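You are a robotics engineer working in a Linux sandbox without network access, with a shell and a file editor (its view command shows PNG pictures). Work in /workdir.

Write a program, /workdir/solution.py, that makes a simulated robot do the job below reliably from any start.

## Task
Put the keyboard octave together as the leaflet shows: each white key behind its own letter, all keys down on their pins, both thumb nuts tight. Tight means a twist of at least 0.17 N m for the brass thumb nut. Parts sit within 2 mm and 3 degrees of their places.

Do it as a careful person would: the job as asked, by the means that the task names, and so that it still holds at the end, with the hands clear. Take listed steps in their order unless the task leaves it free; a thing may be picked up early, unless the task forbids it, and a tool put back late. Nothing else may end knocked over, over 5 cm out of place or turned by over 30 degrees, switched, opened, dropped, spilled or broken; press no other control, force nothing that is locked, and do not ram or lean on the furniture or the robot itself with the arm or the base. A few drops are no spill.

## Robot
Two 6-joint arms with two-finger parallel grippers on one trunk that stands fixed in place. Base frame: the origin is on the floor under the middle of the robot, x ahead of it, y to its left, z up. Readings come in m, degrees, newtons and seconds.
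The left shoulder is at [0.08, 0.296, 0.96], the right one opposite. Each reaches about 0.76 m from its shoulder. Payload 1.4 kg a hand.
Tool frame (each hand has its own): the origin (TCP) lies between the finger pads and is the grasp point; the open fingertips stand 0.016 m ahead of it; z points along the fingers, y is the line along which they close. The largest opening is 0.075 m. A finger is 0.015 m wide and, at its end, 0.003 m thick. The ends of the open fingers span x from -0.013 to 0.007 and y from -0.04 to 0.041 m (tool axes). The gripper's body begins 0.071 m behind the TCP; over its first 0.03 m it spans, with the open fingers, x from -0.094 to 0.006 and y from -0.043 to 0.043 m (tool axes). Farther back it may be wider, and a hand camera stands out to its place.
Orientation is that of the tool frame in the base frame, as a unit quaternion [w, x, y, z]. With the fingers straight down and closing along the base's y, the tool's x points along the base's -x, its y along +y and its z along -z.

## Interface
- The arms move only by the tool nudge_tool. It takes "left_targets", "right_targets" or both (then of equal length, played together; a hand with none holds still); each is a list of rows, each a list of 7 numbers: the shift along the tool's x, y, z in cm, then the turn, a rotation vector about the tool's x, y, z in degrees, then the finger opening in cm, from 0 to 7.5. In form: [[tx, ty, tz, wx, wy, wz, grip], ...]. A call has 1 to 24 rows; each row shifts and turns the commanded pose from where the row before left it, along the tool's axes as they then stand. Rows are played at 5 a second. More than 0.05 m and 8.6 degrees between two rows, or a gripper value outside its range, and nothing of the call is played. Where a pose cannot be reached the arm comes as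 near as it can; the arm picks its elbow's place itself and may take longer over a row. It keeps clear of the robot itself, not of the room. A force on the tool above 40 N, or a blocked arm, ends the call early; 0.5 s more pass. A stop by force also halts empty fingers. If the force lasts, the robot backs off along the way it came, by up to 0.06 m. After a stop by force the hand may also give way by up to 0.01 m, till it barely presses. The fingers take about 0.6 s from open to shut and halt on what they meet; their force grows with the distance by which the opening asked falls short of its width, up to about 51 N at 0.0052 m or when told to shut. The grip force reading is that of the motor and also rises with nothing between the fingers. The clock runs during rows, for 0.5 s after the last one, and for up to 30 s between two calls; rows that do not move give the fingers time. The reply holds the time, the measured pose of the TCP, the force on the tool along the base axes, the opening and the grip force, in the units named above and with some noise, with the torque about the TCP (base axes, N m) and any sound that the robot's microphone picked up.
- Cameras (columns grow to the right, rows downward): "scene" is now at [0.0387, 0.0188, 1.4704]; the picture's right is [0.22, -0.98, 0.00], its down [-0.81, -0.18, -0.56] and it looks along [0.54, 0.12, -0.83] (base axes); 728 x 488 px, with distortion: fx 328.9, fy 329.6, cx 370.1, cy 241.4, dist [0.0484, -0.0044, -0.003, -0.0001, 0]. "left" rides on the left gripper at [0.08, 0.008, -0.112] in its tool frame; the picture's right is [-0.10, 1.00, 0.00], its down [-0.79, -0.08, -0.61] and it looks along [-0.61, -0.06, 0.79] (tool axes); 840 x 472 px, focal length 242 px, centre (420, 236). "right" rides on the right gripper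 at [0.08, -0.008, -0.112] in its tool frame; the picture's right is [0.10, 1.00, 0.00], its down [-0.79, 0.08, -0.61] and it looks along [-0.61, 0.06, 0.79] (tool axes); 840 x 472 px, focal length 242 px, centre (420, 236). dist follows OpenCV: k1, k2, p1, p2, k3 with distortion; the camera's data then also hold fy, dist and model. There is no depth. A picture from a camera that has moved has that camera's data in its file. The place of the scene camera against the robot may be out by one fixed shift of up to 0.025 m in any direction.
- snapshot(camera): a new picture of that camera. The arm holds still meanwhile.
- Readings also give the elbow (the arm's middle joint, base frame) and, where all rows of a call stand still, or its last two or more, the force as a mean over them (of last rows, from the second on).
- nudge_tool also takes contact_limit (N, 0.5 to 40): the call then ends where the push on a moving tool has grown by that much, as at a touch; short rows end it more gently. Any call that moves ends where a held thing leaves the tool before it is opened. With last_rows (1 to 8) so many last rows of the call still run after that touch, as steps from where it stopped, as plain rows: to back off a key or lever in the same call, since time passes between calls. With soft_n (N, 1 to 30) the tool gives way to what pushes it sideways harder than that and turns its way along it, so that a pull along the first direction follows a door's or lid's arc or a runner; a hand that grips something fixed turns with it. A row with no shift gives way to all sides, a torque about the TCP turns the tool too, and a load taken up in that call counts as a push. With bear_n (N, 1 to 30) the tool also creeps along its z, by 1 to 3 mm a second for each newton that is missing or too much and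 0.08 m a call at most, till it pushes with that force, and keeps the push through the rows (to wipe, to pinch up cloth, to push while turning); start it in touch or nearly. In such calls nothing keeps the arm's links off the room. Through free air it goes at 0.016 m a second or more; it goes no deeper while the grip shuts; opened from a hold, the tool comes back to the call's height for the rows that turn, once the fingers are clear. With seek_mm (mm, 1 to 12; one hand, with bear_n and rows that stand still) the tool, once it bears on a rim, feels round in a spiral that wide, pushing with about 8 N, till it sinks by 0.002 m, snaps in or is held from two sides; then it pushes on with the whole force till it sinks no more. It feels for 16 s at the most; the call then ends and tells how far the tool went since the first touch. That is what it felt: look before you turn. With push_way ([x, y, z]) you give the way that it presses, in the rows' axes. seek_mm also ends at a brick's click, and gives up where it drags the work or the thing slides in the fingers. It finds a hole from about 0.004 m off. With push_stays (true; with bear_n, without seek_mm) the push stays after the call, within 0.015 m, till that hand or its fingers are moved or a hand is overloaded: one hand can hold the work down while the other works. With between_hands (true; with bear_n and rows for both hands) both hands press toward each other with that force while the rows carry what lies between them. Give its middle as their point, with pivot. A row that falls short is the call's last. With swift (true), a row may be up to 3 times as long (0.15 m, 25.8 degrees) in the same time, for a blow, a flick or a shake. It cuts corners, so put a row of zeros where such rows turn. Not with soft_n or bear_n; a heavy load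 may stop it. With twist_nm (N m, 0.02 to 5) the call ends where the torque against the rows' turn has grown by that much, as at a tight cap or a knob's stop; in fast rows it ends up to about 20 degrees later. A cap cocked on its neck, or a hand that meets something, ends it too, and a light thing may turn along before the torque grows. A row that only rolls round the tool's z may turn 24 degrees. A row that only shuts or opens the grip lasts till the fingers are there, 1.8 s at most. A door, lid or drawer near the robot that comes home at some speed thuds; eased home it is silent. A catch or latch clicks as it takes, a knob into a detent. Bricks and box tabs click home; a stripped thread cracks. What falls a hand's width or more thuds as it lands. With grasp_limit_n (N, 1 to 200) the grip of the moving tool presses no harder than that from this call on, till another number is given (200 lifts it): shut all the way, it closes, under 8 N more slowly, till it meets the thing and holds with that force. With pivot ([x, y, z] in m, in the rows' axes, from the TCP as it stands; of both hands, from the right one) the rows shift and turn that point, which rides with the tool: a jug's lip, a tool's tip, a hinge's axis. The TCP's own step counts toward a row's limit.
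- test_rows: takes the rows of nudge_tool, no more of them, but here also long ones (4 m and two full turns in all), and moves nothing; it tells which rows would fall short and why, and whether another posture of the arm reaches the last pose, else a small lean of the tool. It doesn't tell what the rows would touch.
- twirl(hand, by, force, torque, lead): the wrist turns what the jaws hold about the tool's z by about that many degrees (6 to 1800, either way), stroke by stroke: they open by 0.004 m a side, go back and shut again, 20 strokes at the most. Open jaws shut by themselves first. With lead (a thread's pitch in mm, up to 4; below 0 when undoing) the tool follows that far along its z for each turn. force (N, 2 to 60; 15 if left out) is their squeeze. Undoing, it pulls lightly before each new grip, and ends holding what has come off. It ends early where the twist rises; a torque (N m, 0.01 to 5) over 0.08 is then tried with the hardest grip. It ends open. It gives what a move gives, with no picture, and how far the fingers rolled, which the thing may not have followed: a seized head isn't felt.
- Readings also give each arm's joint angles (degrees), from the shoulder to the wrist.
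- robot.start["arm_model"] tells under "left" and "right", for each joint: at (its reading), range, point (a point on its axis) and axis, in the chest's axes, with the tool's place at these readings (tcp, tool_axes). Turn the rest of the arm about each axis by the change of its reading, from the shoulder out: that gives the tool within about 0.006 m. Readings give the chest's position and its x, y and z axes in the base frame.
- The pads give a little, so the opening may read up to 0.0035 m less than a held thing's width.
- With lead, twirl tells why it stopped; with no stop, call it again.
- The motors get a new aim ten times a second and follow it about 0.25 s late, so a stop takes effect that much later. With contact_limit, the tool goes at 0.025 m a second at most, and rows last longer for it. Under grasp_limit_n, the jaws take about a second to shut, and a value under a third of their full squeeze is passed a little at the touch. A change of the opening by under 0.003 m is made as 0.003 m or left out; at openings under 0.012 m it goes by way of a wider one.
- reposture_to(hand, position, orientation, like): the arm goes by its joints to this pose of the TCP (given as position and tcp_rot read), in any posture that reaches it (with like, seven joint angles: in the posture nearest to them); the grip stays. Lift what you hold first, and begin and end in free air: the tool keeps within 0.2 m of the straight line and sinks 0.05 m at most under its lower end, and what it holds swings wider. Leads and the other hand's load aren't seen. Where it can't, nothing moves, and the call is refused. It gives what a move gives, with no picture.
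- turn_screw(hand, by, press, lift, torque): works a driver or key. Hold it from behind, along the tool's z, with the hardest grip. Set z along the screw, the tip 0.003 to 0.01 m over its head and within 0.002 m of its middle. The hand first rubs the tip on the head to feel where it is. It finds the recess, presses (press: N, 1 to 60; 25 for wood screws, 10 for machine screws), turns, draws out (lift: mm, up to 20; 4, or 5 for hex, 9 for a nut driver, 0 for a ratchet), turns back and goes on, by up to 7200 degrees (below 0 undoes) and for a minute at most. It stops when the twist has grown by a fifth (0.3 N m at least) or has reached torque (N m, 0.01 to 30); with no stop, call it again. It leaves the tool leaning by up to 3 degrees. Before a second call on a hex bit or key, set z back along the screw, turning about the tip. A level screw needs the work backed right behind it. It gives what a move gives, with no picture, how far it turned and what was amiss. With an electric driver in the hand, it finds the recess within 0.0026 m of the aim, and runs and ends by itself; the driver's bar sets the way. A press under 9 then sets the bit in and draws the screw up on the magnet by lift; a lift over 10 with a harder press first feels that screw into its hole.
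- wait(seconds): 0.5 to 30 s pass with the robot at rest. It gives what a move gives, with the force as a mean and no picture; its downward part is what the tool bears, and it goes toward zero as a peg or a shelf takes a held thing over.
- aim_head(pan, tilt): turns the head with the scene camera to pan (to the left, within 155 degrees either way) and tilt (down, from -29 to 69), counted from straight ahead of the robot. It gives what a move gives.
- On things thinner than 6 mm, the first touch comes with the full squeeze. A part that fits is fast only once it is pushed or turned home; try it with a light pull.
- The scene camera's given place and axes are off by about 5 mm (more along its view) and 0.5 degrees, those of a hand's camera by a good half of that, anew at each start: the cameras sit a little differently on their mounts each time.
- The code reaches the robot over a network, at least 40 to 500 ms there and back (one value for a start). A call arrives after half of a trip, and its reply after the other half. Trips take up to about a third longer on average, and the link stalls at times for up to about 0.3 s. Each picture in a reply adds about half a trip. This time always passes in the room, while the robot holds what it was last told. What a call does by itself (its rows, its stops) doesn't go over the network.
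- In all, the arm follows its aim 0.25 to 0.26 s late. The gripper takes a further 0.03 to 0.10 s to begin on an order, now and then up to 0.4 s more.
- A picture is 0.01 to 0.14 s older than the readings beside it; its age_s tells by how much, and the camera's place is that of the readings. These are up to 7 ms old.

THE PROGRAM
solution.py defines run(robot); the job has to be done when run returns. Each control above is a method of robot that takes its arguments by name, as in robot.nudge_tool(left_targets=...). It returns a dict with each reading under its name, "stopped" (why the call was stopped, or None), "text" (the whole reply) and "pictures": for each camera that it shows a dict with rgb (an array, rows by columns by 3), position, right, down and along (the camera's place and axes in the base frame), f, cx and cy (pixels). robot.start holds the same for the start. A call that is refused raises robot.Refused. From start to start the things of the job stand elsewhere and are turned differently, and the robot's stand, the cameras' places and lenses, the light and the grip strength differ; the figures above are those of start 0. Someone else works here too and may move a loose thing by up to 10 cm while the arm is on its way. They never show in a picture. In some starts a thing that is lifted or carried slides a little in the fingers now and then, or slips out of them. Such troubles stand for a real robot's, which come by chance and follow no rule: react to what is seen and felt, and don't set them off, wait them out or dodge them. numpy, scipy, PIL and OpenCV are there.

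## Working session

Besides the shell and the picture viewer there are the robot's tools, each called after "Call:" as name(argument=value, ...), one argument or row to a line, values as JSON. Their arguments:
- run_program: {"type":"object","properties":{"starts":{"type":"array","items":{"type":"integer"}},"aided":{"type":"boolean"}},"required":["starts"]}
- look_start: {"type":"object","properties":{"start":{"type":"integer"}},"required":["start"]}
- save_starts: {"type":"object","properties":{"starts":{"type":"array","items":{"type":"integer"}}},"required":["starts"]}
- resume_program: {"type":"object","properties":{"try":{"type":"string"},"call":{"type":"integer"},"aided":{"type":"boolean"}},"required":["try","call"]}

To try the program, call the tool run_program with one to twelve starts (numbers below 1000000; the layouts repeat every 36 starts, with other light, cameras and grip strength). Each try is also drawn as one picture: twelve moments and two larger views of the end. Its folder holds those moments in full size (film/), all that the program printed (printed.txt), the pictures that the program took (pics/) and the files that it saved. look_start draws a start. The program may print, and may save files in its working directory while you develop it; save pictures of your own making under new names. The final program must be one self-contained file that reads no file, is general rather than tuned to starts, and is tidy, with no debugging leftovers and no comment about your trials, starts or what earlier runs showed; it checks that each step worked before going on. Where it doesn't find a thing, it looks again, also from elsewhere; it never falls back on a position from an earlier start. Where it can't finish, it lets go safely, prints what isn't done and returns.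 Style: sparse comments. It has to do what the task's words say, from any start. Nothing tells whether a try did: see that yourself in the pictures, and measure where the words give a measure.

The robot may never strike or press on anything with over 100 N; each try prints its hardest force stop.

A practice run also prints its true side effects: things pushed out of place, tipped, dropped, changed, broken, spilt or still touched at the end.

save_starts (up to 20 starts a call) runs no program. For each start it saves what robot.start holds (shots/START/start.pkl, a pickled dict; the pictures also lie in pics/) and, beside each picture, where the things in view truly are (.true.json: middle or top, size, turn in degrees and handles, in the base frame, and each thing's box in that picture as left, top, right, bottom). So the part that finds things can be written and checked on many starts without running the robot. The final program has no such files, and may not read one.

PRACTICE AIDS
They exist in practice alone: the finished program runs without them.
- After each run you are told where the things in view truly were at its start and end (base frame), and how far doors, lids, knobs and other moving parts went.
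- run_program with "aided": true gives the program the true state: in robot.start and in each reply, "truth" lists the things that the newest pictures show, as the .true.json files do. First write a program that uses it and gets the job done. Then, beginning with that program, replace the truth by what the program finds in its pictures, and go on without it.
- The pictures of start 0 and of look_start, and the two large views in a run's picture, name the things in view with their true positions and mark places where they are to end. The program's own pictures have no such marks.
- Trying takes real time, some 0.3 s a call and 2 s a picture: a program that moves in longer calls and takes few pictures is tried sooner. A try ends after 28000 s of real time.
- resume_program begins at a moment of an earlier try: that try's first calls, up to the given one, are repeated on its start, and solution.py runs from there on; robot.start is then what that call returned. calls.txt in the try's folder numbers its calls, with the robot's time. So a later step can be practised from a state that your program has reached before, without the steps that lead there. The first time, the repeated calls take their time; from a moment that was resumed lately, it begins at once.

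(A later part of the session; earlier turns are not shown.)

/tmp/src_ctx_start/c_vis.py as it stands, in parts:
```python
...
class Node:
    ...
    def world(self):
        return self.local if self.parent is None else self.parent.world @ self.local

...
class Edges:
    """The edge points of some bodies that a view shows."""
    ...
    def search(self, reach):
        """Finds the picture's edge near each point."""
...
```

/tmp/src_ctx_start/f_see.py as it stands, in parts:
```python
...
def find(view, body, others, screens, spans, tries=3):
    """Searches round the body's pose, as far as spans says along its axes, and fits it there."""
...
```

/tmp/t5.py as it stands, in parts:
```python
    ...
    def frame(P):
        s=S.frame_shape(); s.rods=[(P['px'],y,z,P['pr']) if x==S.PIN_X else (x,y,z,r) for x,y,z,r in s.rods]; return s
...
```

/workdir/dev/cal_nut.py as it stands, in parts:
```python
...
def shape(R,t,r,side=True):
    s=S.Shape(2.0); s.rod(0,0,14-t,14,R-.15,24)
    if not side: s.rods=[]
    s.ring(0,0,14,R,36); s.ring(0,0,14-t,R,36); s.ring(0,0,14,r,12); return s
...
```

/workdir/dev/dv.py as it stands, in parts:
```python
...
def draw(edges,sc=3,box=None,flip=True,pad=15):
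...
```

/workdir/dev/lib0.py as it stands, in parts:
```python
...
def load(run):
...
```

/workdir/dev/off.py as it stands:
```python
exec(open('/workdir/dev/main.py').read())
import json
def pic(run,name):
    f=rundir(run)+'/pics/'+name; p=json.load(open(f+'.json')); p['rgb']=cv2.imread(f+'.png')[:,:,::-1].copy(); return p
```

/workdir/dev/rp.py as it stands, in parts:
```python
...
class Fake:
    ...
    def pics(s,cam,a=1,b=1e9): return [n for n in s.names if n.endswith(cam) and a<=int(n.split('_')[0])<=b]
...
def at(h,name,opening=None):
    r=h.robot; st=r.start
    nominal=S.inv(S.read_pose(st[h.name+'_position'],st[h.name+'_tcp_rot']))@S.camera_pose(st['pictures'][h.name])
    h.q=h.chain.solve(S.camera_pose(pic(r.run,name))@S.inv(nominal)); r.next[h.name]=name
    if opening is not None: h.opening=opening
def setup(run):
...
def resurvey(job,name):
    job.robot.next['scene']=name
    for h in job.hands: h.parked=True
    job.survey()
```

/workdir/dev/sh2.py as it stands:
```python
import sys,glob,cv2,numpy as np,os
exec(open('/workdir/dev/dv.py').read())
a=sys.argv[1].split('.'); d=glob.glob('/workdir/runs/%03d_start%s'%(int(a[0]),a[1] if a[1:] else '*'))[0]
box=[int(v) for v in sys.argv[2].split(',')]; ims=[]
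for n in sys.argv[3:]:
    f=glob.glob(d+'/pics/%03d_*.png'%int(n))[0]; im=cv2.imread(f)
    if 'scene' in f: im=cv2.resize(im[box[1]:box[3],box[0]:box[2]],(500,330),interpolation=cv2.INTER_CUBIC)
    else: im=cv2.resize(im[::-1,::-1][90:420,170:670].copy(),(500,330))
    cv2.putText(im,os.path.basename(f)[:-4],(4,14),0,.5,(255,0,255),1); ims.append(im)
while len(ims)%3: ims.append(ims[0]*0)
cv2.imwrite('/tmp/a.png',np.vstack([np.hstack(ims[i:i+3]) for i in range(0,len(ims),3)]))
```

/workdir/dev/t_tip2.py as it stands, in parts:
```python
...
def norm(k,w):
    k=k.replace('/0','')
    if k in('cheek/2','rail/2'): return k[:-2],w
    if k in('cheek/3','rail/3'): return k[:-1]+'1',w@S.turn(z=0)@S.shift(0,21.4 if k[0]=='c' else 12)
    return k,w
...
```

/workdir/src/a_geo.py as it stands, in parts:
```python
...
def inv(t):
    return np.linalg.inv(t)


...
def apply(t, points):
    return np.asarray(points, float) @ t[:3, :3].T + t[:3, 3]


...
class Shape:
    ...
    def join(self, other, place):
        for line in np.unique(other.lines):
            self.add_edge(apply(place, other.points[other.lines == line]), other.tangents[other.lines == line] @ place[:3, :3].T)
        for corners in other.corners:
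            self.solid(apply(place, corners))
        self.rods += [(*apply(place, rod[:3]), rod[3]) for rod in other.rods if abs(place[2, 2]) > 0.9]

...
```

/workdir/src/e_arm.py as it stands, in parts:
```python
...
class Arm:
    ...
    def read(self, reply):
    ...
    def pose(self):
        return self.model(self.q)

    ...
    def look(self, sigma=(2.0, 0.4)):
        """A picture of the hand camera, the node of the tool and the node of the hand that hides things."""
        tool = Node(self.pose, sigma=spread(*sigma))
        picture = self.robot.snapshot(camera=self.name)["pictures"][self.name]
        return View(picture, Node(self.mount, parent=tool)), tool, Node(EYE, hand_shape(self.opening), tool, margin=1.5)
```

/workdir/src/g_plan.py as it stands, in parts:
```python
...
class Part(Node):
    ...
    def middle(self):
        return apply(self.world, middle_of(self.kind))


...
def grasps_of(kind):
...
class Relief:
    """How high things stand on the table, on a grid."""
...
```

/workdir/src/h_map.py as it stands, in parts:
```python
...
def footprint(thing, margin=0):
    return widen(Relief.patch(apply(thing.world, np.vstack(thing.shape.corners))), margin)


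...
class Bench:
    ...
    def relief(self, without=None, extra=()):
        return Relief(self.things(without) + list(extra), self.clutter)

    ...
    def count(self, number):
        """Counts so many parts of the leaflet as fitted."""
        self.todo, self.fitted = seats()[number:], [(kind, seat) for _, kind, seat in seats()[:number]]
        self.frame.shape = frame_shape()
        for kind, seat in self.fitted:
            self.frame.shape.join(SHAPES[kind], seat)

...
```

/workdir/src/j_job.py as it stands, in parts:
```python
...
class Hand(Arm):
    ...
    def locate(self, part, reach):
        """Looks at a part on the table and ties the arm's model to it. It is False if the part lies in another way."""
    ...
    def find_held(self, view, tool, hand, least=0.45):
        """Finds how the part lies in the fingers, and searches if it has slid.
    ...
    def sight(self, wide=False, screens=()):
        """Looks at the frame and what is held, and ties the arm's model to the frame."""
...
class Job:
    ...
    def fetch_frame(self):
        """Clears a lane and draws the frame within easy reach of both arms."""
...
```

View /tmp/a.png

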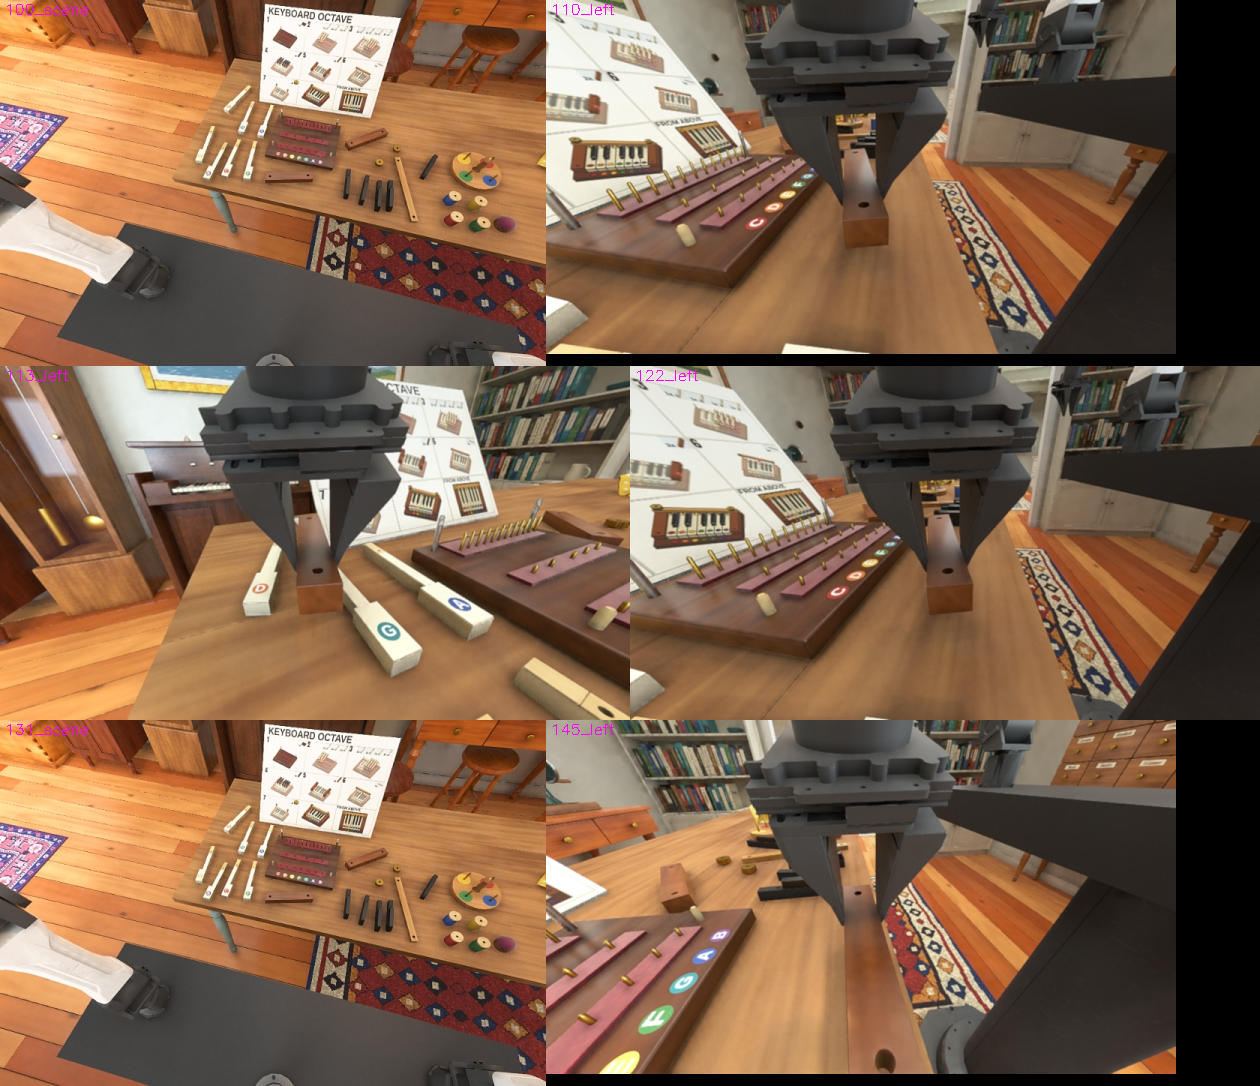

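```bash
cd /workdir && cat > /tmp/r57.py <<'E'
exec(open('/workdir/dev/rp.py').read())
job=setup('36.57'); r=job.robot; b=job.bench
print(' '.join(map(P,b.loose)), tw(b.frame.world))
print(r.pics('scene',1,175))
def show(name):
    img=np.zeros(S.Relief.SIZE+(3,),np.uint8)
    img[b.table]=(60,60,60); img[b.ground]=(40,110,40)
    h=b.relief().heights; img[h>0]=(200,200,200)
    return img
imgs=[show(0)]
resurvey(job,'100_scene')
def fake(part,leg,seat):
    print('carry',P(part),leg[0],leg[1].name,None if leg[4] is None else tw(leg[4]))
    im=show(0); im[S.footprint(S.Part(part.kind,leg[4]))]=(0,0,255); imgs.append(im)
job.carry=fake; job.scan=lambda *a:None
job.fetch_frame()
cv2.imwrite('/tmp/a.png',np.vstack([cv2.resize(i[80:350,130:600][::-1,::-1],None,fx=2,fy=2,interpolation=0) for i in imgs]))
E
time python /tmp/r57.py 2>&1 | cut -c1-700 | tail; python - <<'E'
import json,glob
for f in glob.glob('/workdir/shots/57/pics/*scene*.true.json'):
    t=json.load(open(f))
    for o in (t if isinstance(t,list) else t.get('things',t)):
        print({k:v for k,v in o.items() if k in('name','middle','top','turn')})
E
```

```text
   0    0  survey= frame [595.54  77.54   0.61] 0.90 F(477,227,4)0.00 B(446,341,-2)0.00 E(501,401,5)0.00 A(655,228,0)0.00 G(654,300,0)0.00 D(734,363,-18)0.00 C(469,291,-1)0.00 black(459,-141,-5)0.47 black(595,-332,-22)0.47 black(468,-88,2)0.46 black(459,-217,0)0.43 black(450,-184,0)0.41 rail(375,-8,94)0.71 cheek(658,-129,127)0.71 cheek(444,94,105)0.30 nut(572,-178,0)0.64 nut(643,-231,0)0.44 missing []
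   0    0  calibrate= left off [-0.61  3.09 -4.1   4.84  0.9  -1.06] base [-5.61  3.38  2.66  0.16 -0.01  0.06]
   0    0  calibrate= right off [ 0.99  1.18 -1.67  0.1   1.86  1.39] base [-6.21  0.93  3.15 -0.05 -0.   -0.01]
F(477,227,4)0.00 B(446,341,-2)0.00 E(501,401,5)0.00 A(655,228,0)0.00 G(654,300,0)0.00 D(734,363,-18)0.00 C(469,291,-1)0.00 black(459,-141,-5)0.47 black(595,-332,-22)0.47 black(468,-88,2)0.46 black(459,-217,0)0.43 black(450,-184,0)0.41 rail(375,-8,94)0.71 cheek(658,-129,127)0.71 cheek(444,94,105)0.30 nut(572,-178,0)0.64 nut(643,-231,0)0.44 [595.54  77.54 740.    -0.    -0.     0.61]
['006_scene', '025_scene', '046_scene', '100_scene', '131_scene']
   0    0  survey= frame [595.51  77.51   0.62] 0.90 F(477,227,4)0.00 B(446,341,-2)0.00 A(655,228,-1)0.00 E(501,401,5)0.00 G(654,298,0)0.00 D(734,363,-18)0.00 C(469,291,-1)0.00 black(459,-141,-5)0.48 black(595,-332,-22)0.46 black(468,-88,2)0.46 black(459,-217,0)0.43 black(450,-184,0)0.41 rail(499,-261,14)0.67 cheek(658,-129,127)0.71 cheek(442,93,106)0.33 nut(572,-178,0)0.64 nut(643,-231,0)0.43 missing []
carry cheek(442,93,106)0.33 16.492642890907852 left [734.32 328.37 740.     0.     0.   -15.  ]
{'name': 'red dot key'}
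{'name': 'orange dot key'}
{'name': 'yellow dot key'}
{'name': 'green dot key'}
{'name': 'teal dot key'}
{'name': 'blue dot key'}
{'name': 'purple dot key'}
{'name': 'black key'}
{'name': 'black key'}
{'name': 'black key'}
{'name': 'black key'}
{'name': 'black key'}
{'name': 'cheek block'}
{'name': 'cheek block'}
{'name': 'stop rail'}
{'name': 'brass thumb nut'}
real	0m42.016s
user	0m40.865s
sys	0m1.176s
```

View /tmp/a.png

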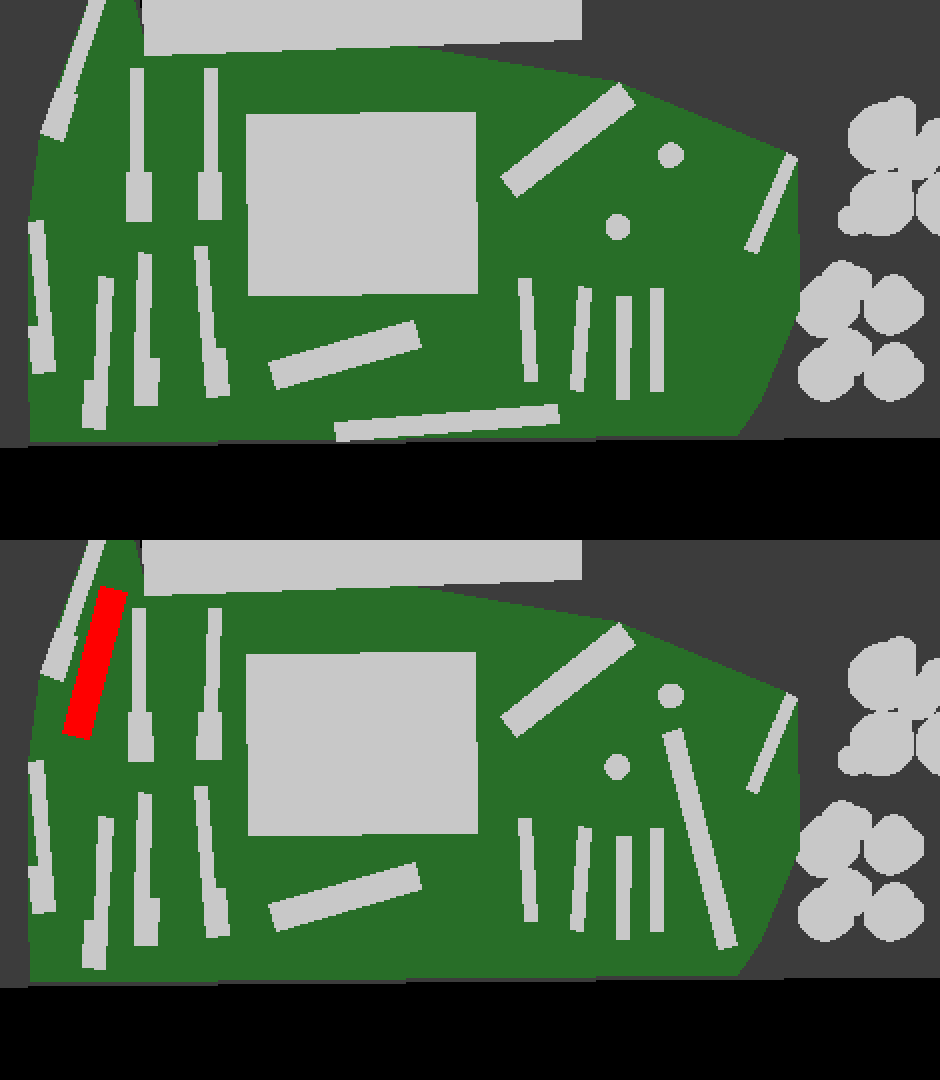

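```bash
cd /workdir && cat > /tmp/r57b.py <<'E'
exec(open('/workdir/dev/rp.py').read())
job=setup('36.57'); r=job.robot; b=job.bench
resurvey(job,'100_scene'); h=job.hands[0]
ck=[p for p in b.loose if p.kind=='cheek' and p.middle[1]>0][0]
ims=[]
for seq in (('074_left','077_left','085_left'),('104_left','106_left','113_left')):
    h.fix=S.EYE; h.held=None
    at(h,seq[0],60); h.locate(ck,15); at(h,seq[1],46); h.locate(ck,4)
    at(h,seq[2],26); print(tw(h.pose), h.fix[:3,3])
    view,tool,hand=h.look()
    others=[p for p in b.loose if p is not ck]
    e=S.Edges(view,others+[b.frame],[hand]); e.search(1.5); ims.append(S.draw(e,1.5,flip=True))
    for p in others:
        if np.linalg.norm(p.middle-h.pose[:3,3])<220:
            q=S.Part(p.kind,p.local); q.sigma=np.r_[8,8,5,np.radians([.4,.4,3])]; tool.sigma=None
            S.find(view,q,[],[hand],[(15,1.25)]*2+[(0,0)]*3+[(4,1)])
            print(p.kind,p.middle,q.middle-p.middle,q.score,q.seen)
cv2.imwrite('/tmp/a.png',np.vstack([cv2.resize(i,(1000,int(1000*i.shape[0]/i.shape[1]))) for i in ims]))
E
time python /tmp/r57b.py 2>&1 | cut -c1-200 | tail -30; cat src/c_vis.py | sed -n 150,266p
```

```text
   0    0  survey= frame [595.51  77.51   0.62] 0.90 F(477,227,4)0.00 B(446,341,-2)0.00 A(655,228,-1)0.00 E(501,401,5)0.00 G(654,298,0)0.00 D(734,363,-18)0.00 C(469,291,-1)0.00 black(459,-141,-5)0.48 
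   0    0  locate= 0.90/167 fix [-4.36  6.7  -0.69] yaw 105.5
   0    0  locate= 0.96/167 fix [-4.44  6.88 -0.23] yaw 105.7
[622.13 261.59 807.16  -0.19 152.16  -0.04] [-4.44  6.88 -0.23]
F [477.58 227.58 740.  ] [18.46  8.92  0.14] 0.3064199290325749 31.089485342195776
B [446.08 341.68 740.  ] [0. 0. 0.] 0.0 0.0
A [655.1  228.33 740.  ] [-7.77 12.   -1.71] 0.5628300645554628 156.34622601719784
E [501.72 401.26 740.  ] [-8.55 10.95  0.09] 1.0 13.0
G [654.23 298.59 740.  ] [-7.03 13.2  -1.66] 0.9608657950453889 188.74445194979472
D [734.05 363.07 740.  ] [-7.35 11.68 -0.63] 0.9098900345570576 169.81611025914924
C [469.65 291.13 740.  ] [0. 0. 0.] 0.0 0.0
   0    0  locate= 0.98/153 fix [-4.07  7.04 -0.62] yaw 106.0
   0    0  locate= 0.90/153 fix [-3.34  8.24 -0.04] yaw 105.8
[633.63 354.55 806.62  19.13 150.8   -4.93] [-3.34  8.24 -0.04]
F [477.58 227.58 740.  ] [-5.57 15.79 -2.78] 1.0 46.0
B [446.08 341.68 740.  ] [0. 0. 0.] 0.0 0.0
A [655.1  228.33 740.  ] [-4.66 16.25 -1.83] 0.9394156474281424 209.72980437948394
E [501.72 401.26 740.  ] [12.48 -5.22 -0.05] 0.19808436413449948 19.0
G [654.23 298.59 740.  ] [-4.42 17.94 -1.16] 0.7542142432604166 204.09966105806598
D [734.05 363.07 740.  ] [-5.46 17.19  1.33] 0.9150469639303846 109.40001290598983
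C [469.65 291.13 740.  ] [-6.    8.4  -0.13] 0.45959224875194815 6.0
        width = np.minimum(0.7 * reach, np.maximum(0.45 * self.room, 0.35 * reach))[:, None]
        merit = peak * np.sqrt(slope[:, 1:-1]) * np.exp(-0.5 * (steps[1:-1] / width) ** 2)
        best, rows = merit.argmax(1) + 1, np.arange(len(slope))
        before, top, after = (slope[rows, best + k] for k in (-1, 0, 1))
        offset = steps[best] + 0.25 * np.clip((before - after) / np.minimum(before - 2 * top + after, -1e-6), -1, 1)
        self.strength = top * (merit.max(1) > 0)
        self.polarity = np.clip(self.light[rows, best] / 25, -1, 1)
        self.target = self.uv + offset[:, None] * self.normal
        self.trust = self.strength ** 2 / (self.strength ** 2 + 64) * self.density
        self.trust *= np.clip((self.room - 1.5) / 2.5, 0.05, 1) * np.array([b.weight for b in self.bodies])[self.owner]

    def misses(self):
        return ((self.target - self.uv) * self.normal).sum(1) - self.view.glare * self.polarity

    def jacobian(self, free):
        gradient = np.stack([((self.view.pixels(self.world + 0.1 * e) - self.uv) * self.normal).sum(1) * 10
                             for e in np.eye(3)], 1)
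        out = np.zeros((len(self.uv), 6 * len(free)))
        for k, node in enumerate(free):
            sign = np.array([node in b.chain() for b in self.bodies], float)[self.owner]
            sign -= node in self.view.camera.chain()
            if sign.any():
                t = node.world
                g = gradient @ t[:3, :3]
                out[:, 6 * k:6 * k + 6] = sign[:, None] * np.c_[g, np.cross(apply(inv(t), self.world), g)]
        return out


def fit(scenes, reaches=(5, 3, 2, 1.5)):
    """Moves the free nodes till the edges match. Scenes are (view, bodies, screens)."""
    free = []
    for view, bodies, _ in scenes:
        for node in view.camera.chain() + [n for b in bodies for n in b.chain()]:
            if node.sigma is not None and node not in free:
                free.append(node)
    views = [scene[0] for scene in scenes]
    stiffness = np.concatenate([n.sigma for n in free] + [np.full(len(views), 0.1)]) ** -2.0
    for reach in reaches:
        sets = [Edges(*scene) for scene in scenes]
        for edges in sets:
            edges.search(reach)
        for width in (0.8 * reach, 0.5 * reach, 0.3 * reach):
            normal = np.diag(stiffness)
            pull = -stiffness * np.concatenate([twist(inv(n.prior) @ n.local) for n in free]
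                                               + [[view.glare - GLARE for view in views]])
            for edges, own in zip(sets, np.eye(len(sets))):
                miss, jac = edges.misses(), np.c_[edges.jacobian(free), np.outer(edges.polarity, own)]
                weight = edges.trust / edges.noise ** 2 / (1 + (miss / width / edges.noise) ** 2) ** 2
                normal = normal + jac.T @ (jac * weight[:, None])
                pull = pull + jac.T @ (weight * miss)
            steps = np.linalg.solve(normal, pull)
            for node, step in zip(free, steps[:-len(views)].reshape(-1, 6)):
                node.local = node.local @ untwist(step)
            for edges, step in zip(sets, steps[-len(views):]):
                edges.view.glare += step
                edges.place()
    cov = np.linalg.inv(normal)
    for k, node in enumerate(free):
        node.cov = cov[6 * k:6 * k + 6, 6 * k:6 * k + 6]
    for body in {b for edges in sets for b in edges.bodies}:
        body.seen, body.score = 0.0, np.zeros(2)
    for edges in sets:
        count = edges.density * np.clip((edges.room - 1.5) / 2.5, 0.05, 1)
        match = (np.abs(edges.misses()) < 0.9 * edges.noise) * np.clip((edges.strength - 2) / 5, 0, 1)
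        for index, body in enumerate(edges.bodies):
            mine = edges.owner == index
            body.seen += count[mine].sum()
            body.score += np.array([match[mine], np.ones(mine.sum())]) @ (count * edges.share)[mine]
    for body in {b for edges in sets for b in edges.bodies}:
        body.score = body.score[0] / max(body.score[1], 0.3)
    return sets


def slope_maps(view, blur):
    """Edge strength of the picture for eight directions."""
    if blur in view.slopes:
        return view.slopes[blur]
    image = cv2.GaussianBlur(np.sqrt(view.image + 8), (0, 0), 0.6)
    gx, gy = cv2.Sobel(image, -1, 1, 0) / 8, cv2.Sobel(image, -1, 0, 1) / 8
    xx, xy, yy = (gx * gx).sum(2), (gx * gy).sum(2), (gy * gy).sum(2)
    maps = []
    for a in np.arange(8) * np.pi / 8:
        power = np.cos(a) ** 2 * xx + 2 * np.cos(a) * np.sin(a) * xy + np.sin(a) ** 2 * yy
        share = power / (xx + yy + 1e-6)
        maps.append(cv2.GaussianBlur((power / (power + 0.12) * share ** 2).astype(np.float32), (0, 0), blur))
    view.slopes = {blur: np.stack(maps)}
    return view.slopes[blur]


def merits(maps, edges, moves):
    """How well the edge points would lie on the picture's edges after each of these moves in the world."""
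    weight = edges.density * edges.share * np.clip((edges.room - 1.0) / 2.5, 0.2, 1)
    way = np.round(np.arctan2(edges.normal[:, 1], edges.normal[:, 0]) / (np.pi / 8)).astype(int) % 8
    u, v = edges.view.landing(edges.world, moves)
    return maps[way, v, u] @ weight / max(weight.sum(), 1e-6)


def moves_about(centre, steps):
    """Moves in the world, from rows of shifts (mm) and turns (degrees) in the axes of the pose centre."""
    moves = np.tile(EYE, (len(steps), 1, 1))
    moves[:, :3, 3], moves[:, :3, :3] = steps[:, :3], Rotation.from_rotvec(steps[:, 3:], degrees=True).as_matrix()
    return centre @ moves @ inv(centre)


def grid(*spans):
    """All combinations of (reach, step) along six axes."""
    axes = [np.arange(-(reach // step), reach // step + 1) * step if reach else [0.0] for reach, step in spans]
    return np.stack(np.meshgrid(*axes), -1).reshape(-1, 6)


def peaks(steps, values, gap, count):
    """The best rows of steps that differ by gap somewhere."""
    out, values = [], values.copy()
    while len(out) < count and values.max() > -np.inf:
        out.append(values.argmax())
        values[(np.abs(steps - steps[out[-1]]) < gap).all(1)] = -np.inf
    return out
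real	0m16.893s
user	0m16.547s
sys	0m0.362s
```

View /tmp/a.png

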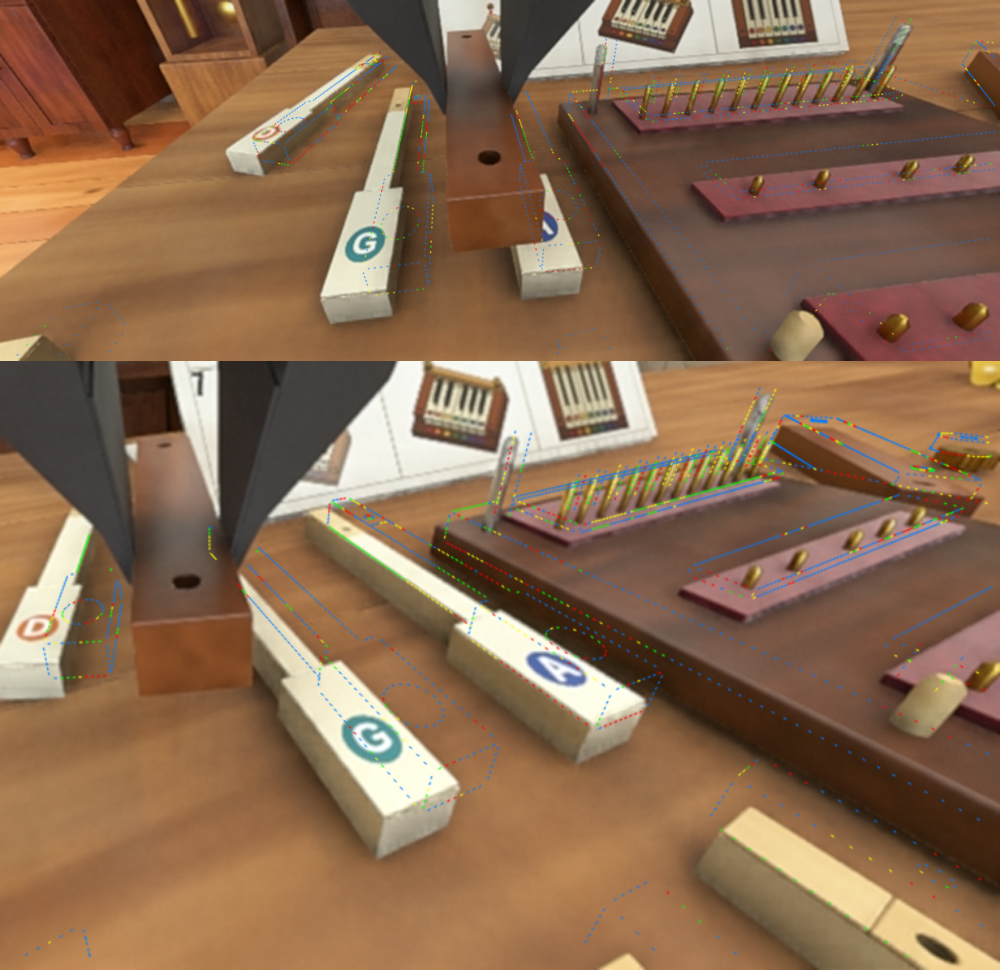

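```bash
cd /workdir && cat src/f_see.py | sed -n 1,110p; sed -n 1,75p src/b_shapes.py; ls runs/036_start51/pics | grep png | awk -F_ '$1>=870' | sort -n | tr '\n' ' '; cat runs/036_start51/printed.txt
```

```text
# ---------------------------------------------------------------- finding things with the hand cameras

def plane(x0, x1, y0, y1, z, step):
    x, y = np.meshgrid(np.arange(x0, x1 + 0.01, step), np.arange(y0, y1 + 0.01, step))
    return np.c_[x.ravel(), y.ravel(), np.full(x.size, z)]


def feltness(tints):
    return np.clip((tints[..., 1] - tints[..., 2] - 0.25) / 0.3, 0, 1)


FELT_SPOTS = np.vstack([plane(x, x, -75, 75, FELT, 15) for x in (-52, -41, -2, 6, 55, 65, 76)])
BARE_SPOTS = np.vstack([plane(x, x, -90, 90, BOARD, 15) for x in (-64, -28, -16, 20, 40, 90)]
                       + [plane(-50, 80, y, y, BOARD, 10) for y in (-90, 90)])


def find_hand(view, tool, frame, screens, sigma):
    """Places the tool's node by the bare frame, from a guess that may be out by several sigma (mm, degrees)."""
    random, centre = np.random.default_rng(0), pose(tool.world[:3, 3])
    felt = feltness(view.tints(apply(frame.world, plane(-200, 100, -350, 350, 0, 15)), screens))
    spots = [apply(frame.world, s) for s in (FELT_SPOTS, BARE_SPOTS)]
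    spots = [s[view.shows(s, screens)] for s in spots]
    edges, scale = Edges(view, [frame], screens), np.repeat(sigma, 3) * [1, 1, 0.6, 1, 1, 1]
    steps = random.normal(size=(6000, 6))
    for blur, jump in ((6, 0.5), (4, 0.4), (3, 0.3), (2, 0.2), (1.5, 0.12), (1.2, 0.08), (1.0, 0)):
        moves, soft = moves_about(centre, steps * scale), cv2.GaussianBlur(felt, (0, 0), blur)
        inside, outside = (soft[view.landing(s, moves)[::-1]].mean(1) for s in spots)
        value = inside - outside - 0.004 * (steps ** 2).sum(1)
        if blur < 3:
            value += merits(slope_maps(view, blur), edges, moves)
        if jump:
            best = steps[np.argsort(-value)[:100]]
            steps = np.repeat(best, 20, 0) + random.multivariate_normal(
                np.zeros(6), 0.3 * np.cov(best.T) + np.eye(6) * (jump / 3) ** 2, 2000)
    found = []
    for i in peaks(steps, value, 0.3, 4):
        tool.local = inv(moves[i]) @ tool.prior
        fit([(view, [frame], screens)], (5, 3, 2, 1.5))
        found.append((frame.score, tool.local))
    frame.score, tool.local = max(found, key=lambda item: item[0])


def find(view, body, others, screens, spans, tries=3):
    """Searches round the body's pose, as far as spans says along its axes, and fits it there."""
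    start, world, screens = body.local, body.world, list(others) + list(screens)
    edges, random = Edges(view, [body], screens), np.random.default_rng(0)
    body.score = body.seen = 0.0
    if len(edges.uv) < 12:
        return
    centre = world @ shift(*np.vstack(body.shape.corners).mean(0) * [1, 1, 0])
    (reach, pitch), maps = np.array(spans, float).T, slope_maps(view, 1.2)

    def rate(steps):
        value = [merits(maps, edges, moves_about(centre, part)) for part in np.array_split(steps, len(steps) // 2000 + 1)]
        return np.concatenate(value) - 0.01 * ((steps / np.maximum(reach, 1e-6)) ** 2).sum(1)

    steps = grid(*spans)
    value = rate(steps)
    for jump in (0.4, 0.25, 0.12):
        best = steps[peaks(steps, value, 1.5 * jump * pitch + 1e-6, 40)]
        a, b, c = best[random.integers(len(best), size=(3, 700))]
        more = a + random.uniform(0, 0.5, (700, 1)) ** 2 * 2 * (b - c) + random.normal(size=(700, 6)) * pitch * jump
        steps, value = np.vstack([steps, more]), np.r_[value, rate(more)]
    found = []
    for i in peaks(steps, value, 1.6 * pitch + 1e-6, tries):
        if value[i] < value.max() - 0.05:
            break
        body.local = body.prior = start @ inv(world) @ moves_about(centre, steps[i:i + 1])[0] @ world
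        fit([(view, [body], screens)], (3, 2, 1.5))
        found.append((body.score + value[i], body.score, body.seen, body.local))
    _, body.score, body.seen, body.local = max(found, key=lambda item: item[0])


def fit_mount(arm, shots):
    """Finds how the camera sits on the hand from pictures of the fingers. Shots are (view, opening)."""
    tool = Node(shift(z=2 * TABLE))
    camera = Node(arm.mount, parent=tool, sigma=np.r_[2.0, 2.0, 3.0, np.radians([0.4] * 3)])
    scenes, cameras = [], [view.camera for view, _ in shots]
    for view, opening in shots:
        view.camera = camera
        scenes.append((view, [Node(shift(y=side * opening / 2), finger_shape(side), tool) for side in (1, -1)], []))
    steps = grid((5, 1), (5, 1), (8, 1), (0, 0), (0, 0), (0, 0))
    moves = moves_about(tool.world, steps)
    value = sum(merits(slope_maps(scene[0], 1.0), Edges(*scene), moves) for scene in scenes)
    camera.local = shift(*-steps[value.argmax(), :3]) @ camera.local
    fit(scenes, (3, 2, 1.5))
    arm.mount = camera.local
    for (view, _), own in zip(shots, cameras):
        view.camera, own.local = own, arm.mount


def fit_arm(arm, sights):
    """Sets the arm's errors from joint readings and the tool nodes that go with them. It tells how many agree."""
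    scale = np.r_[np.full(6, 3.0), 18, 18, 10, np.radians([0.5, 0.5, 0.7])]
    middle, arm.fix = shift(450, 0, 800), EYE
    weights = [np.linalg.inv(np.linalg.cholesky(4 * tool.cov + np.diag(spread(0.7, 0.2) ** 2))) for _, tool in sights]

    def misses(x):
        arm.offsets, arm.base = x[:6] * scale[:6], middle @ untwist(x[6:] * scale[6:]) @ inv(middle)
        return np.concatenate([w @ twist(inv(arm.model(q)) @ tool.local) for w, (q, tool) in zip(weights, sights)])

    x = np.zeros(12)
    for k in range(7):
        miss = misses(x)
        jac = np.stack([(misses(x + 0.01 * e) - miss) * 100 for e in np.eye(12)], 1)
        weight = np.repeat(1 / (1 + (miss.reshape(-1, 6) ** 2).sum(1) / 12 * (k > 1)), 6)
        x -= np.linalg.solve(jac.T @ (jac * weight[:, None]) + np.eye(12), jac.T @ (weight * miss) + x)
    return (np.abs(misses(x)).reshape(-1, 6).max(1) < 4).sum()


# ---------------------------------------------------------------- the parts
# x runs to the back of the keyboard and y to its left. A part's origin lies under its rear hole.

LETTERS = "CDEFGAB"
PITCH = 23.6
BOARD, FELT = 20.9, 24.9
PIN_X, PIN_TOP, GUIDE_TOP = 58.85, 48.3, 34.5
DOT_X = -106.15
STUD_X, STUD_Y, STUD_TOP, SHANK_TOP = 75.2, 97.8, 68.2, 55.2
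DOWEL_X, DOWEL_TOP = -45.4, 38.0
WHITE_Y = [75.74, 47.2, 18.66, 4.94, -22.07, -48.73, -75.74]
BLACK_Y = [62.07, 32.33, -8.73, -35.4, -62.07]
TAILS = [12.73, 15.1, 12.73, 12.73, 12.06, 12.06, 12.73]
CHEEK_TOP = BOARD + 21.4
RAIL_TOP = CHEEK_TOP + 12.0


def head_y(i):
    return (3 - i) * PITCH - WHITE_Y[i]


def frame_shape():
    s = Shape()
    s.box(-90.2, 90.2, -114, 114, 4, BOARD)
    for x0, x1 in ((-57.25, -35.7), (-6.95, 10.5), (49.5, 80.9)):
        s.box(x0, x1, -82.1, 82.1, BOARD, FELT)
    for i in range(7):
        s.ring(-78.5, (3 - i) * PITCH, BOARD, 7.5, 20)
    for y in WHITE_Y + BLACK_Y:
        s.rod(PIN_X, y, FELT + 2, PIN_TOP - 2.5, 1.2)
    for side in (1, -1):
        s.rod(DOWEL_X, side * STUD_Y, BOARD + 1, DOWEL_TOP - 3, 3.0, 8)
        s.rod(STUD_X, side * STUD_Y, BOARD + 1, STUD_TOP - 3.5, 3.0, 8)
    return s


def white_shape(i):
    s, t, y = Shape(), TAILS[i] / 2, head_y(i)
    s.block(-78.7, 26.25, -t, t, 0, 16)
    s.block(-124.5, -78.15, y - 11.27, y + 11.27, 0, 16)
    outline = [(26.25, -t), (26.25, t), (-78.15, t), (-78.15, y + 11.27), (-124.5, y + 11.27), (-124.5, y - 11.27),
               (-78.15, y - 11.27), (-78.15, -t)]
    s.outline([(x, v) for x, v in outline if x != -78.15 or abs(y + np.sign(v) * (11.27 - t)) > 1], 0, 16)
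    s.line((-8.2, -t, 16), (-8.2, t, 16))
    s.ring(0, 0, 16, 2.05, 8)
    s.ring(DOT_X, y, 16, 7.86, 20)
    return s


def black_shape():
    s = Shape()
    s.box(-76.5, 26.25, -6.25, 6.25, 0, 16.05)
    s.drop((s.points[:, 0] < -76) & (s.points[:, 2] > 16))
    foot, top = ([(a, -5.17, z), (b, -5.17, z), (b, 5.17, z), (a, 5.17, z)] for a, b, z in ((-75.8, -3, 16), (-71.55, -7.5, 27.8)))
    s.solid(foot + top)
    s.loop(top)
    for a, b in zip(foot, top):
        s.line(a, b)
    return s


def cheek_shape():
    s = Shape()
    s.box(-135.55, 15.1, -13.38, 13.38, 0, CHEEK_TOP - BOARD)
    for x in (0, DOWEL_X - STUD_X):
        s.ring(x, 0, CHEEK_TOP - BOARD, 3.5, 24)
    return s


def rail_shape():
    """Its origin lies under its middle, and x runs along it."""
    s = Shape()
    s.box(-111.1, 111.1, -8.88, 8.88, 0, 12)
871_scene.png 874_right.png 876_right.png 886_right.png 888_right.png 896_right.png 898_right.png 901_right.png 905_right.png 909_right.png 914_right.png 916_right.png 920_right.png 922_right.png 925_right.png 929_right.png 933_right.png 937_right.png 939_right.png 943_right.png 945_right.png 948_right.png 954_right.png 959_scene.png 962_right.png 967_scene.png 969_scene.png 971_scene.png 972_scene.png 973_scene.png 975_scene.png 977_scene.png 978_scene.png 979_scene.png Looking again: the left arm stopped (stopped in row 6 (left hand): the held thing left the tool; the commanded pose is now the measured one).
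Looking again: the frame is not where it was.
Looking again: the thumb nut is not on its seat.
Looking again: the thumb nut is not on its seat.
Looking again: the thumb nut is out of reach.
Looking again: the thumb nut is out of reach.
Looking again: the thumb nut is out of reach.
Looking again: the thumb nut is out of reach.
Looking again: the thumb nut is out of reach.
Looking again: the thumb nut is out of reach.
Stopped because the thumb nut is out of reach. Not done: right thumb nut.
```

```bash
cd /workdir && cat > /tmp/r51.py <<'E'
exec(open('/workdir/dev/rp.py').read())
job=setup('36.51'); r=job.robot; b=job.bench
for n in r.pics('scene',1,872):
    k=int(n.split('_')[0])
    if 50<k<200: resurvey(job,n)
b.count(16); resurvey(job,'871_scene'); h=job.hands[1]
seat=G.seat=b.frame.world@b.todo[0][2]; print(seat[:3,3])
at(h,'886_right',22.5); tilt=np.degrees(np.arccos(-h.pose[2,2])); print(tw(h.pose),tilt)
g=min(S.grasps_of('nut'),key=lambda g:abs(g.tilt-tilt)); print(g.tilt)
h.fix=S.EYE; h.grasp=g; h.held=S.Part('nut',S.inv(g.pose)); h.held.merit=1.0
h.find_held(*h.look()); print(h.held.score,S.tw(g.pose@h.held.local))
for n in r.pics('right',888,948):
    at(h,n); G.n=int(n[:3]); f=h.fix
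    try: h.sight(wide=n[:3]=='888')
    except Exception as e: print(n,e)
    print('      fix',S.apply(h.fix,seat[:3,3])-seat[:3,3])
E
time python /tmp/r51.py 2>&1 | cut -c1-200 | tail -50
```

```text
   0    0  survey= frame [612.62  82.06  -0.14] 0.90 F(482,247,4)0.00 B(493,358,0)0.00 E(514,414,11)0.00 G(664,313,-1)0.00 C(470,312,2)0.00 D(728,363,3)0.00 A(663,242,-10)0.00 black(503,-91,5)0.45 bla
   0    0  calibrate= left off [ 0.47  0.17  0.34 -0.98  0.27 -0.15] base [10.42 20.33  2.23  0.06 -0.03 -0.28]
   0    0  calibrate= right off [-0.26  2.01 -2.43  2.88  0.64  0.33] base [16.25  9.64  2.78 -0.1  -0.08 -0.01]
   0    0  survey= frame [465.91  82.43  -1.16] 0.82 F(482,247,4)0.00 B(493,358,0)0.00 E(514,414,11)0.00 C(470,312,2)0.00 D(728,363,3)0.00 G(664,314,-3)0.00 A(664,243,-10)0.00 black(489,-133,4)0.44 bl
   0    0  survey= frame [465.97  82.65  -1.23] 0.80 F(482,247,4)0.00 B(493,358,0)0.00 E(514,414,11)0.00 D(490,297,0)0.00 G(664,314,-3)0.00 A(664,243,-10)0.00 black(489,-133,4)0.47 black(503,-91,5)0.4
   0    0  survey= frame [446.86  80.21   1.96] 0.88 nut(739,-157,0)0.43 missing []
[525.35 -14.97 794.3 ]
[ 727.58 -164.04  776.61  -22.61  131.88    7.98] 46.43400206739788
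47
0.8568863877410229 [ 6.55 -0.01  0.04 -0.01  7.75  0.  ]
 888    0  sight= [-6.6   0.73 29.17  0.04  0.77 20.27] fr 0.90 held 0.92 [ 6.66 -0.05  7.86]
      fix [-5.22 -3.97 -1.13]
 896    0  sight= [ 0.25 -0.73 16.72 -1.3  -0.22 19.61] fr 0.87 held 0.92 [ 6.77 -0.08  7.87]
      fix [-4.67 -4.56 -0.84]
 898    0  sight= [ 0.22 -0.15 16.85 -1.1  -0.18 19.63] fr 0.87 held 0.92 [ 6.89 -0.08  7.88]
      fix [-4.8  -4.71 -0.94]
 901    0  sight= [ 2.15  2.9  10.33 -0.23 -1.03 19.66] fr 0.87 held 0.89 [ 6.97 -0.07  7.84]
      fix [-5.23 -3.16 -0.62]
 905    0  sight= [ 2.35  0.46 10.19  0.79 -1.31 20.38] fr 0.85 held 0.90 [ 7.06 -0.09  7.83]
      fix [-4.6  -4.55 -0.42]
 909    0  sight= [-0.06 -0.33 10.02  0.15 -1.05 19.82] fr 0.86 held 0.88 [ 7.06 -0.1   7.78]
      fix [-4.61 -4.84 -0.4 ]
 914    0  sight= [-8.9   2.15  2.43  0.28  1.12 20.93] fr 0.82 held 0.95 [ 7.17 -0.09  7.84]
      fix [-5.39 -3.76 -0.79]
 916    0  sight= [-1.17  2.96 19.57  0.05  0.1  20.09] fr 0.86 held 0.95 [ 7.27 -0.08  7.82]
      fix [-5.33 -3.71 -0.98]
 920    0  sight= [ 0.6  -0.32 17.3  -0.97 -0.1  19.49] fr 0.88 held 0.92 [ 7.38 -0.11  7.82]
      fix [-4.74 -4.71 -1.01]
 922    0  sight= [-0.34 -0.18 16.44 -0.98  0.15 19.61] fr 0.87 held 0.92 [ 7.48 -0.11  7.8 ]
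      fix [-4.73 -4.51 -1.03]
 925    0  sight= [ 1.18  2.35 10.16 -0.22 -0.76 20.  ] fr 0.85 held 0.90 [ 7.54 -0.14  7.78]
      fix [-4.54 -4.37 -0.27]
 929    0  sight= [ 2.72  0.73 11.18  0.64 -1.49 20.11] fr 0.87 held 0.93 [ 7.65 -0.13  7.78]
      fix [-4.74 -4.55 -0.37]
 933    0  sight= [-0.78 -1.14  9.77  0.29 -0.95 20.05] fr 0.86 held 0.92 [ 7.71 -0.14  7.79]
      fix [-4.58 -4.8  -0.22]
 937    0  sight= [-8.34  1.6   2.51  0.17  1.03 20.77] fr 0.81 held 0.95 [ 7.85 -0.14  7.85]
      fix [-5.39 -3.47 -0.77]
 939    0  sight= [-1.3   2.48 19.71 -0.02  0.08 20.05] fr 0.87 held 1.00 [ 8.04 -0.15  7.87]
      fix [-5.25 -3.81 -1.32]
 943    0  sight= [-0.87 -1.17 16.9  -1.14  0.24 19.67] fr 0.87 held 0.94 [ 8.21 -0.19  7.86]
      fix [-4.84 -4.48 -0.88]
 945    0  sight= [-0.82 -0.53 17.06 -0.97  0.24 19.65] fr 0.87 held 0.92 [ 8.35 -0.2   7.85]
      fix [-4.83 -4.76 -0.79]
 948    0  sight= [-2.63  1.13  5.47 -0.44  0.09 20.15] fr 0.84 held 0.92 [ 8.44 -0.24  7.79]
      fix [-5.6  -3.53 -0.42]
real	1m44.112s
user	1m38.942s
sys	0m5.199s
```

```bash
cd /workdir && python dev/sh2.py 36.51 320,120,520,290 876 886 888 896 901 914 948 954; ls /tmp/rp | tail -30
```

```text
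d0250_pick.jpg
d0252_sight.jpg
d0404_sight.jpg
d0406_sight.jpg
d0411_sight.jpg
d0414_sight.jpg
d0423_sight.jpg
d0431_sight.jpg
d0439_sight.jpg
d0443_sight.jpg
d0888_sight.jpg
d0896_sight.jpg
d0898_sight.jpg
d0901_sight.jpg
d0905_sight.jpg
d0909_sight.jpg
d0914_sight.jpg
d0916_sight.jpg
d0920_sight.jpg
d0922_sight.jpg
d0925_sight.jpg
d0929_sight.jpg
d0933_sight.jpg
d0937_sight.jpg
d0939_sight.jpg
d0943_sight.jpg
d0945_sight.jpg
d0948_sight.jpg
trace.txt
views.pkl
```

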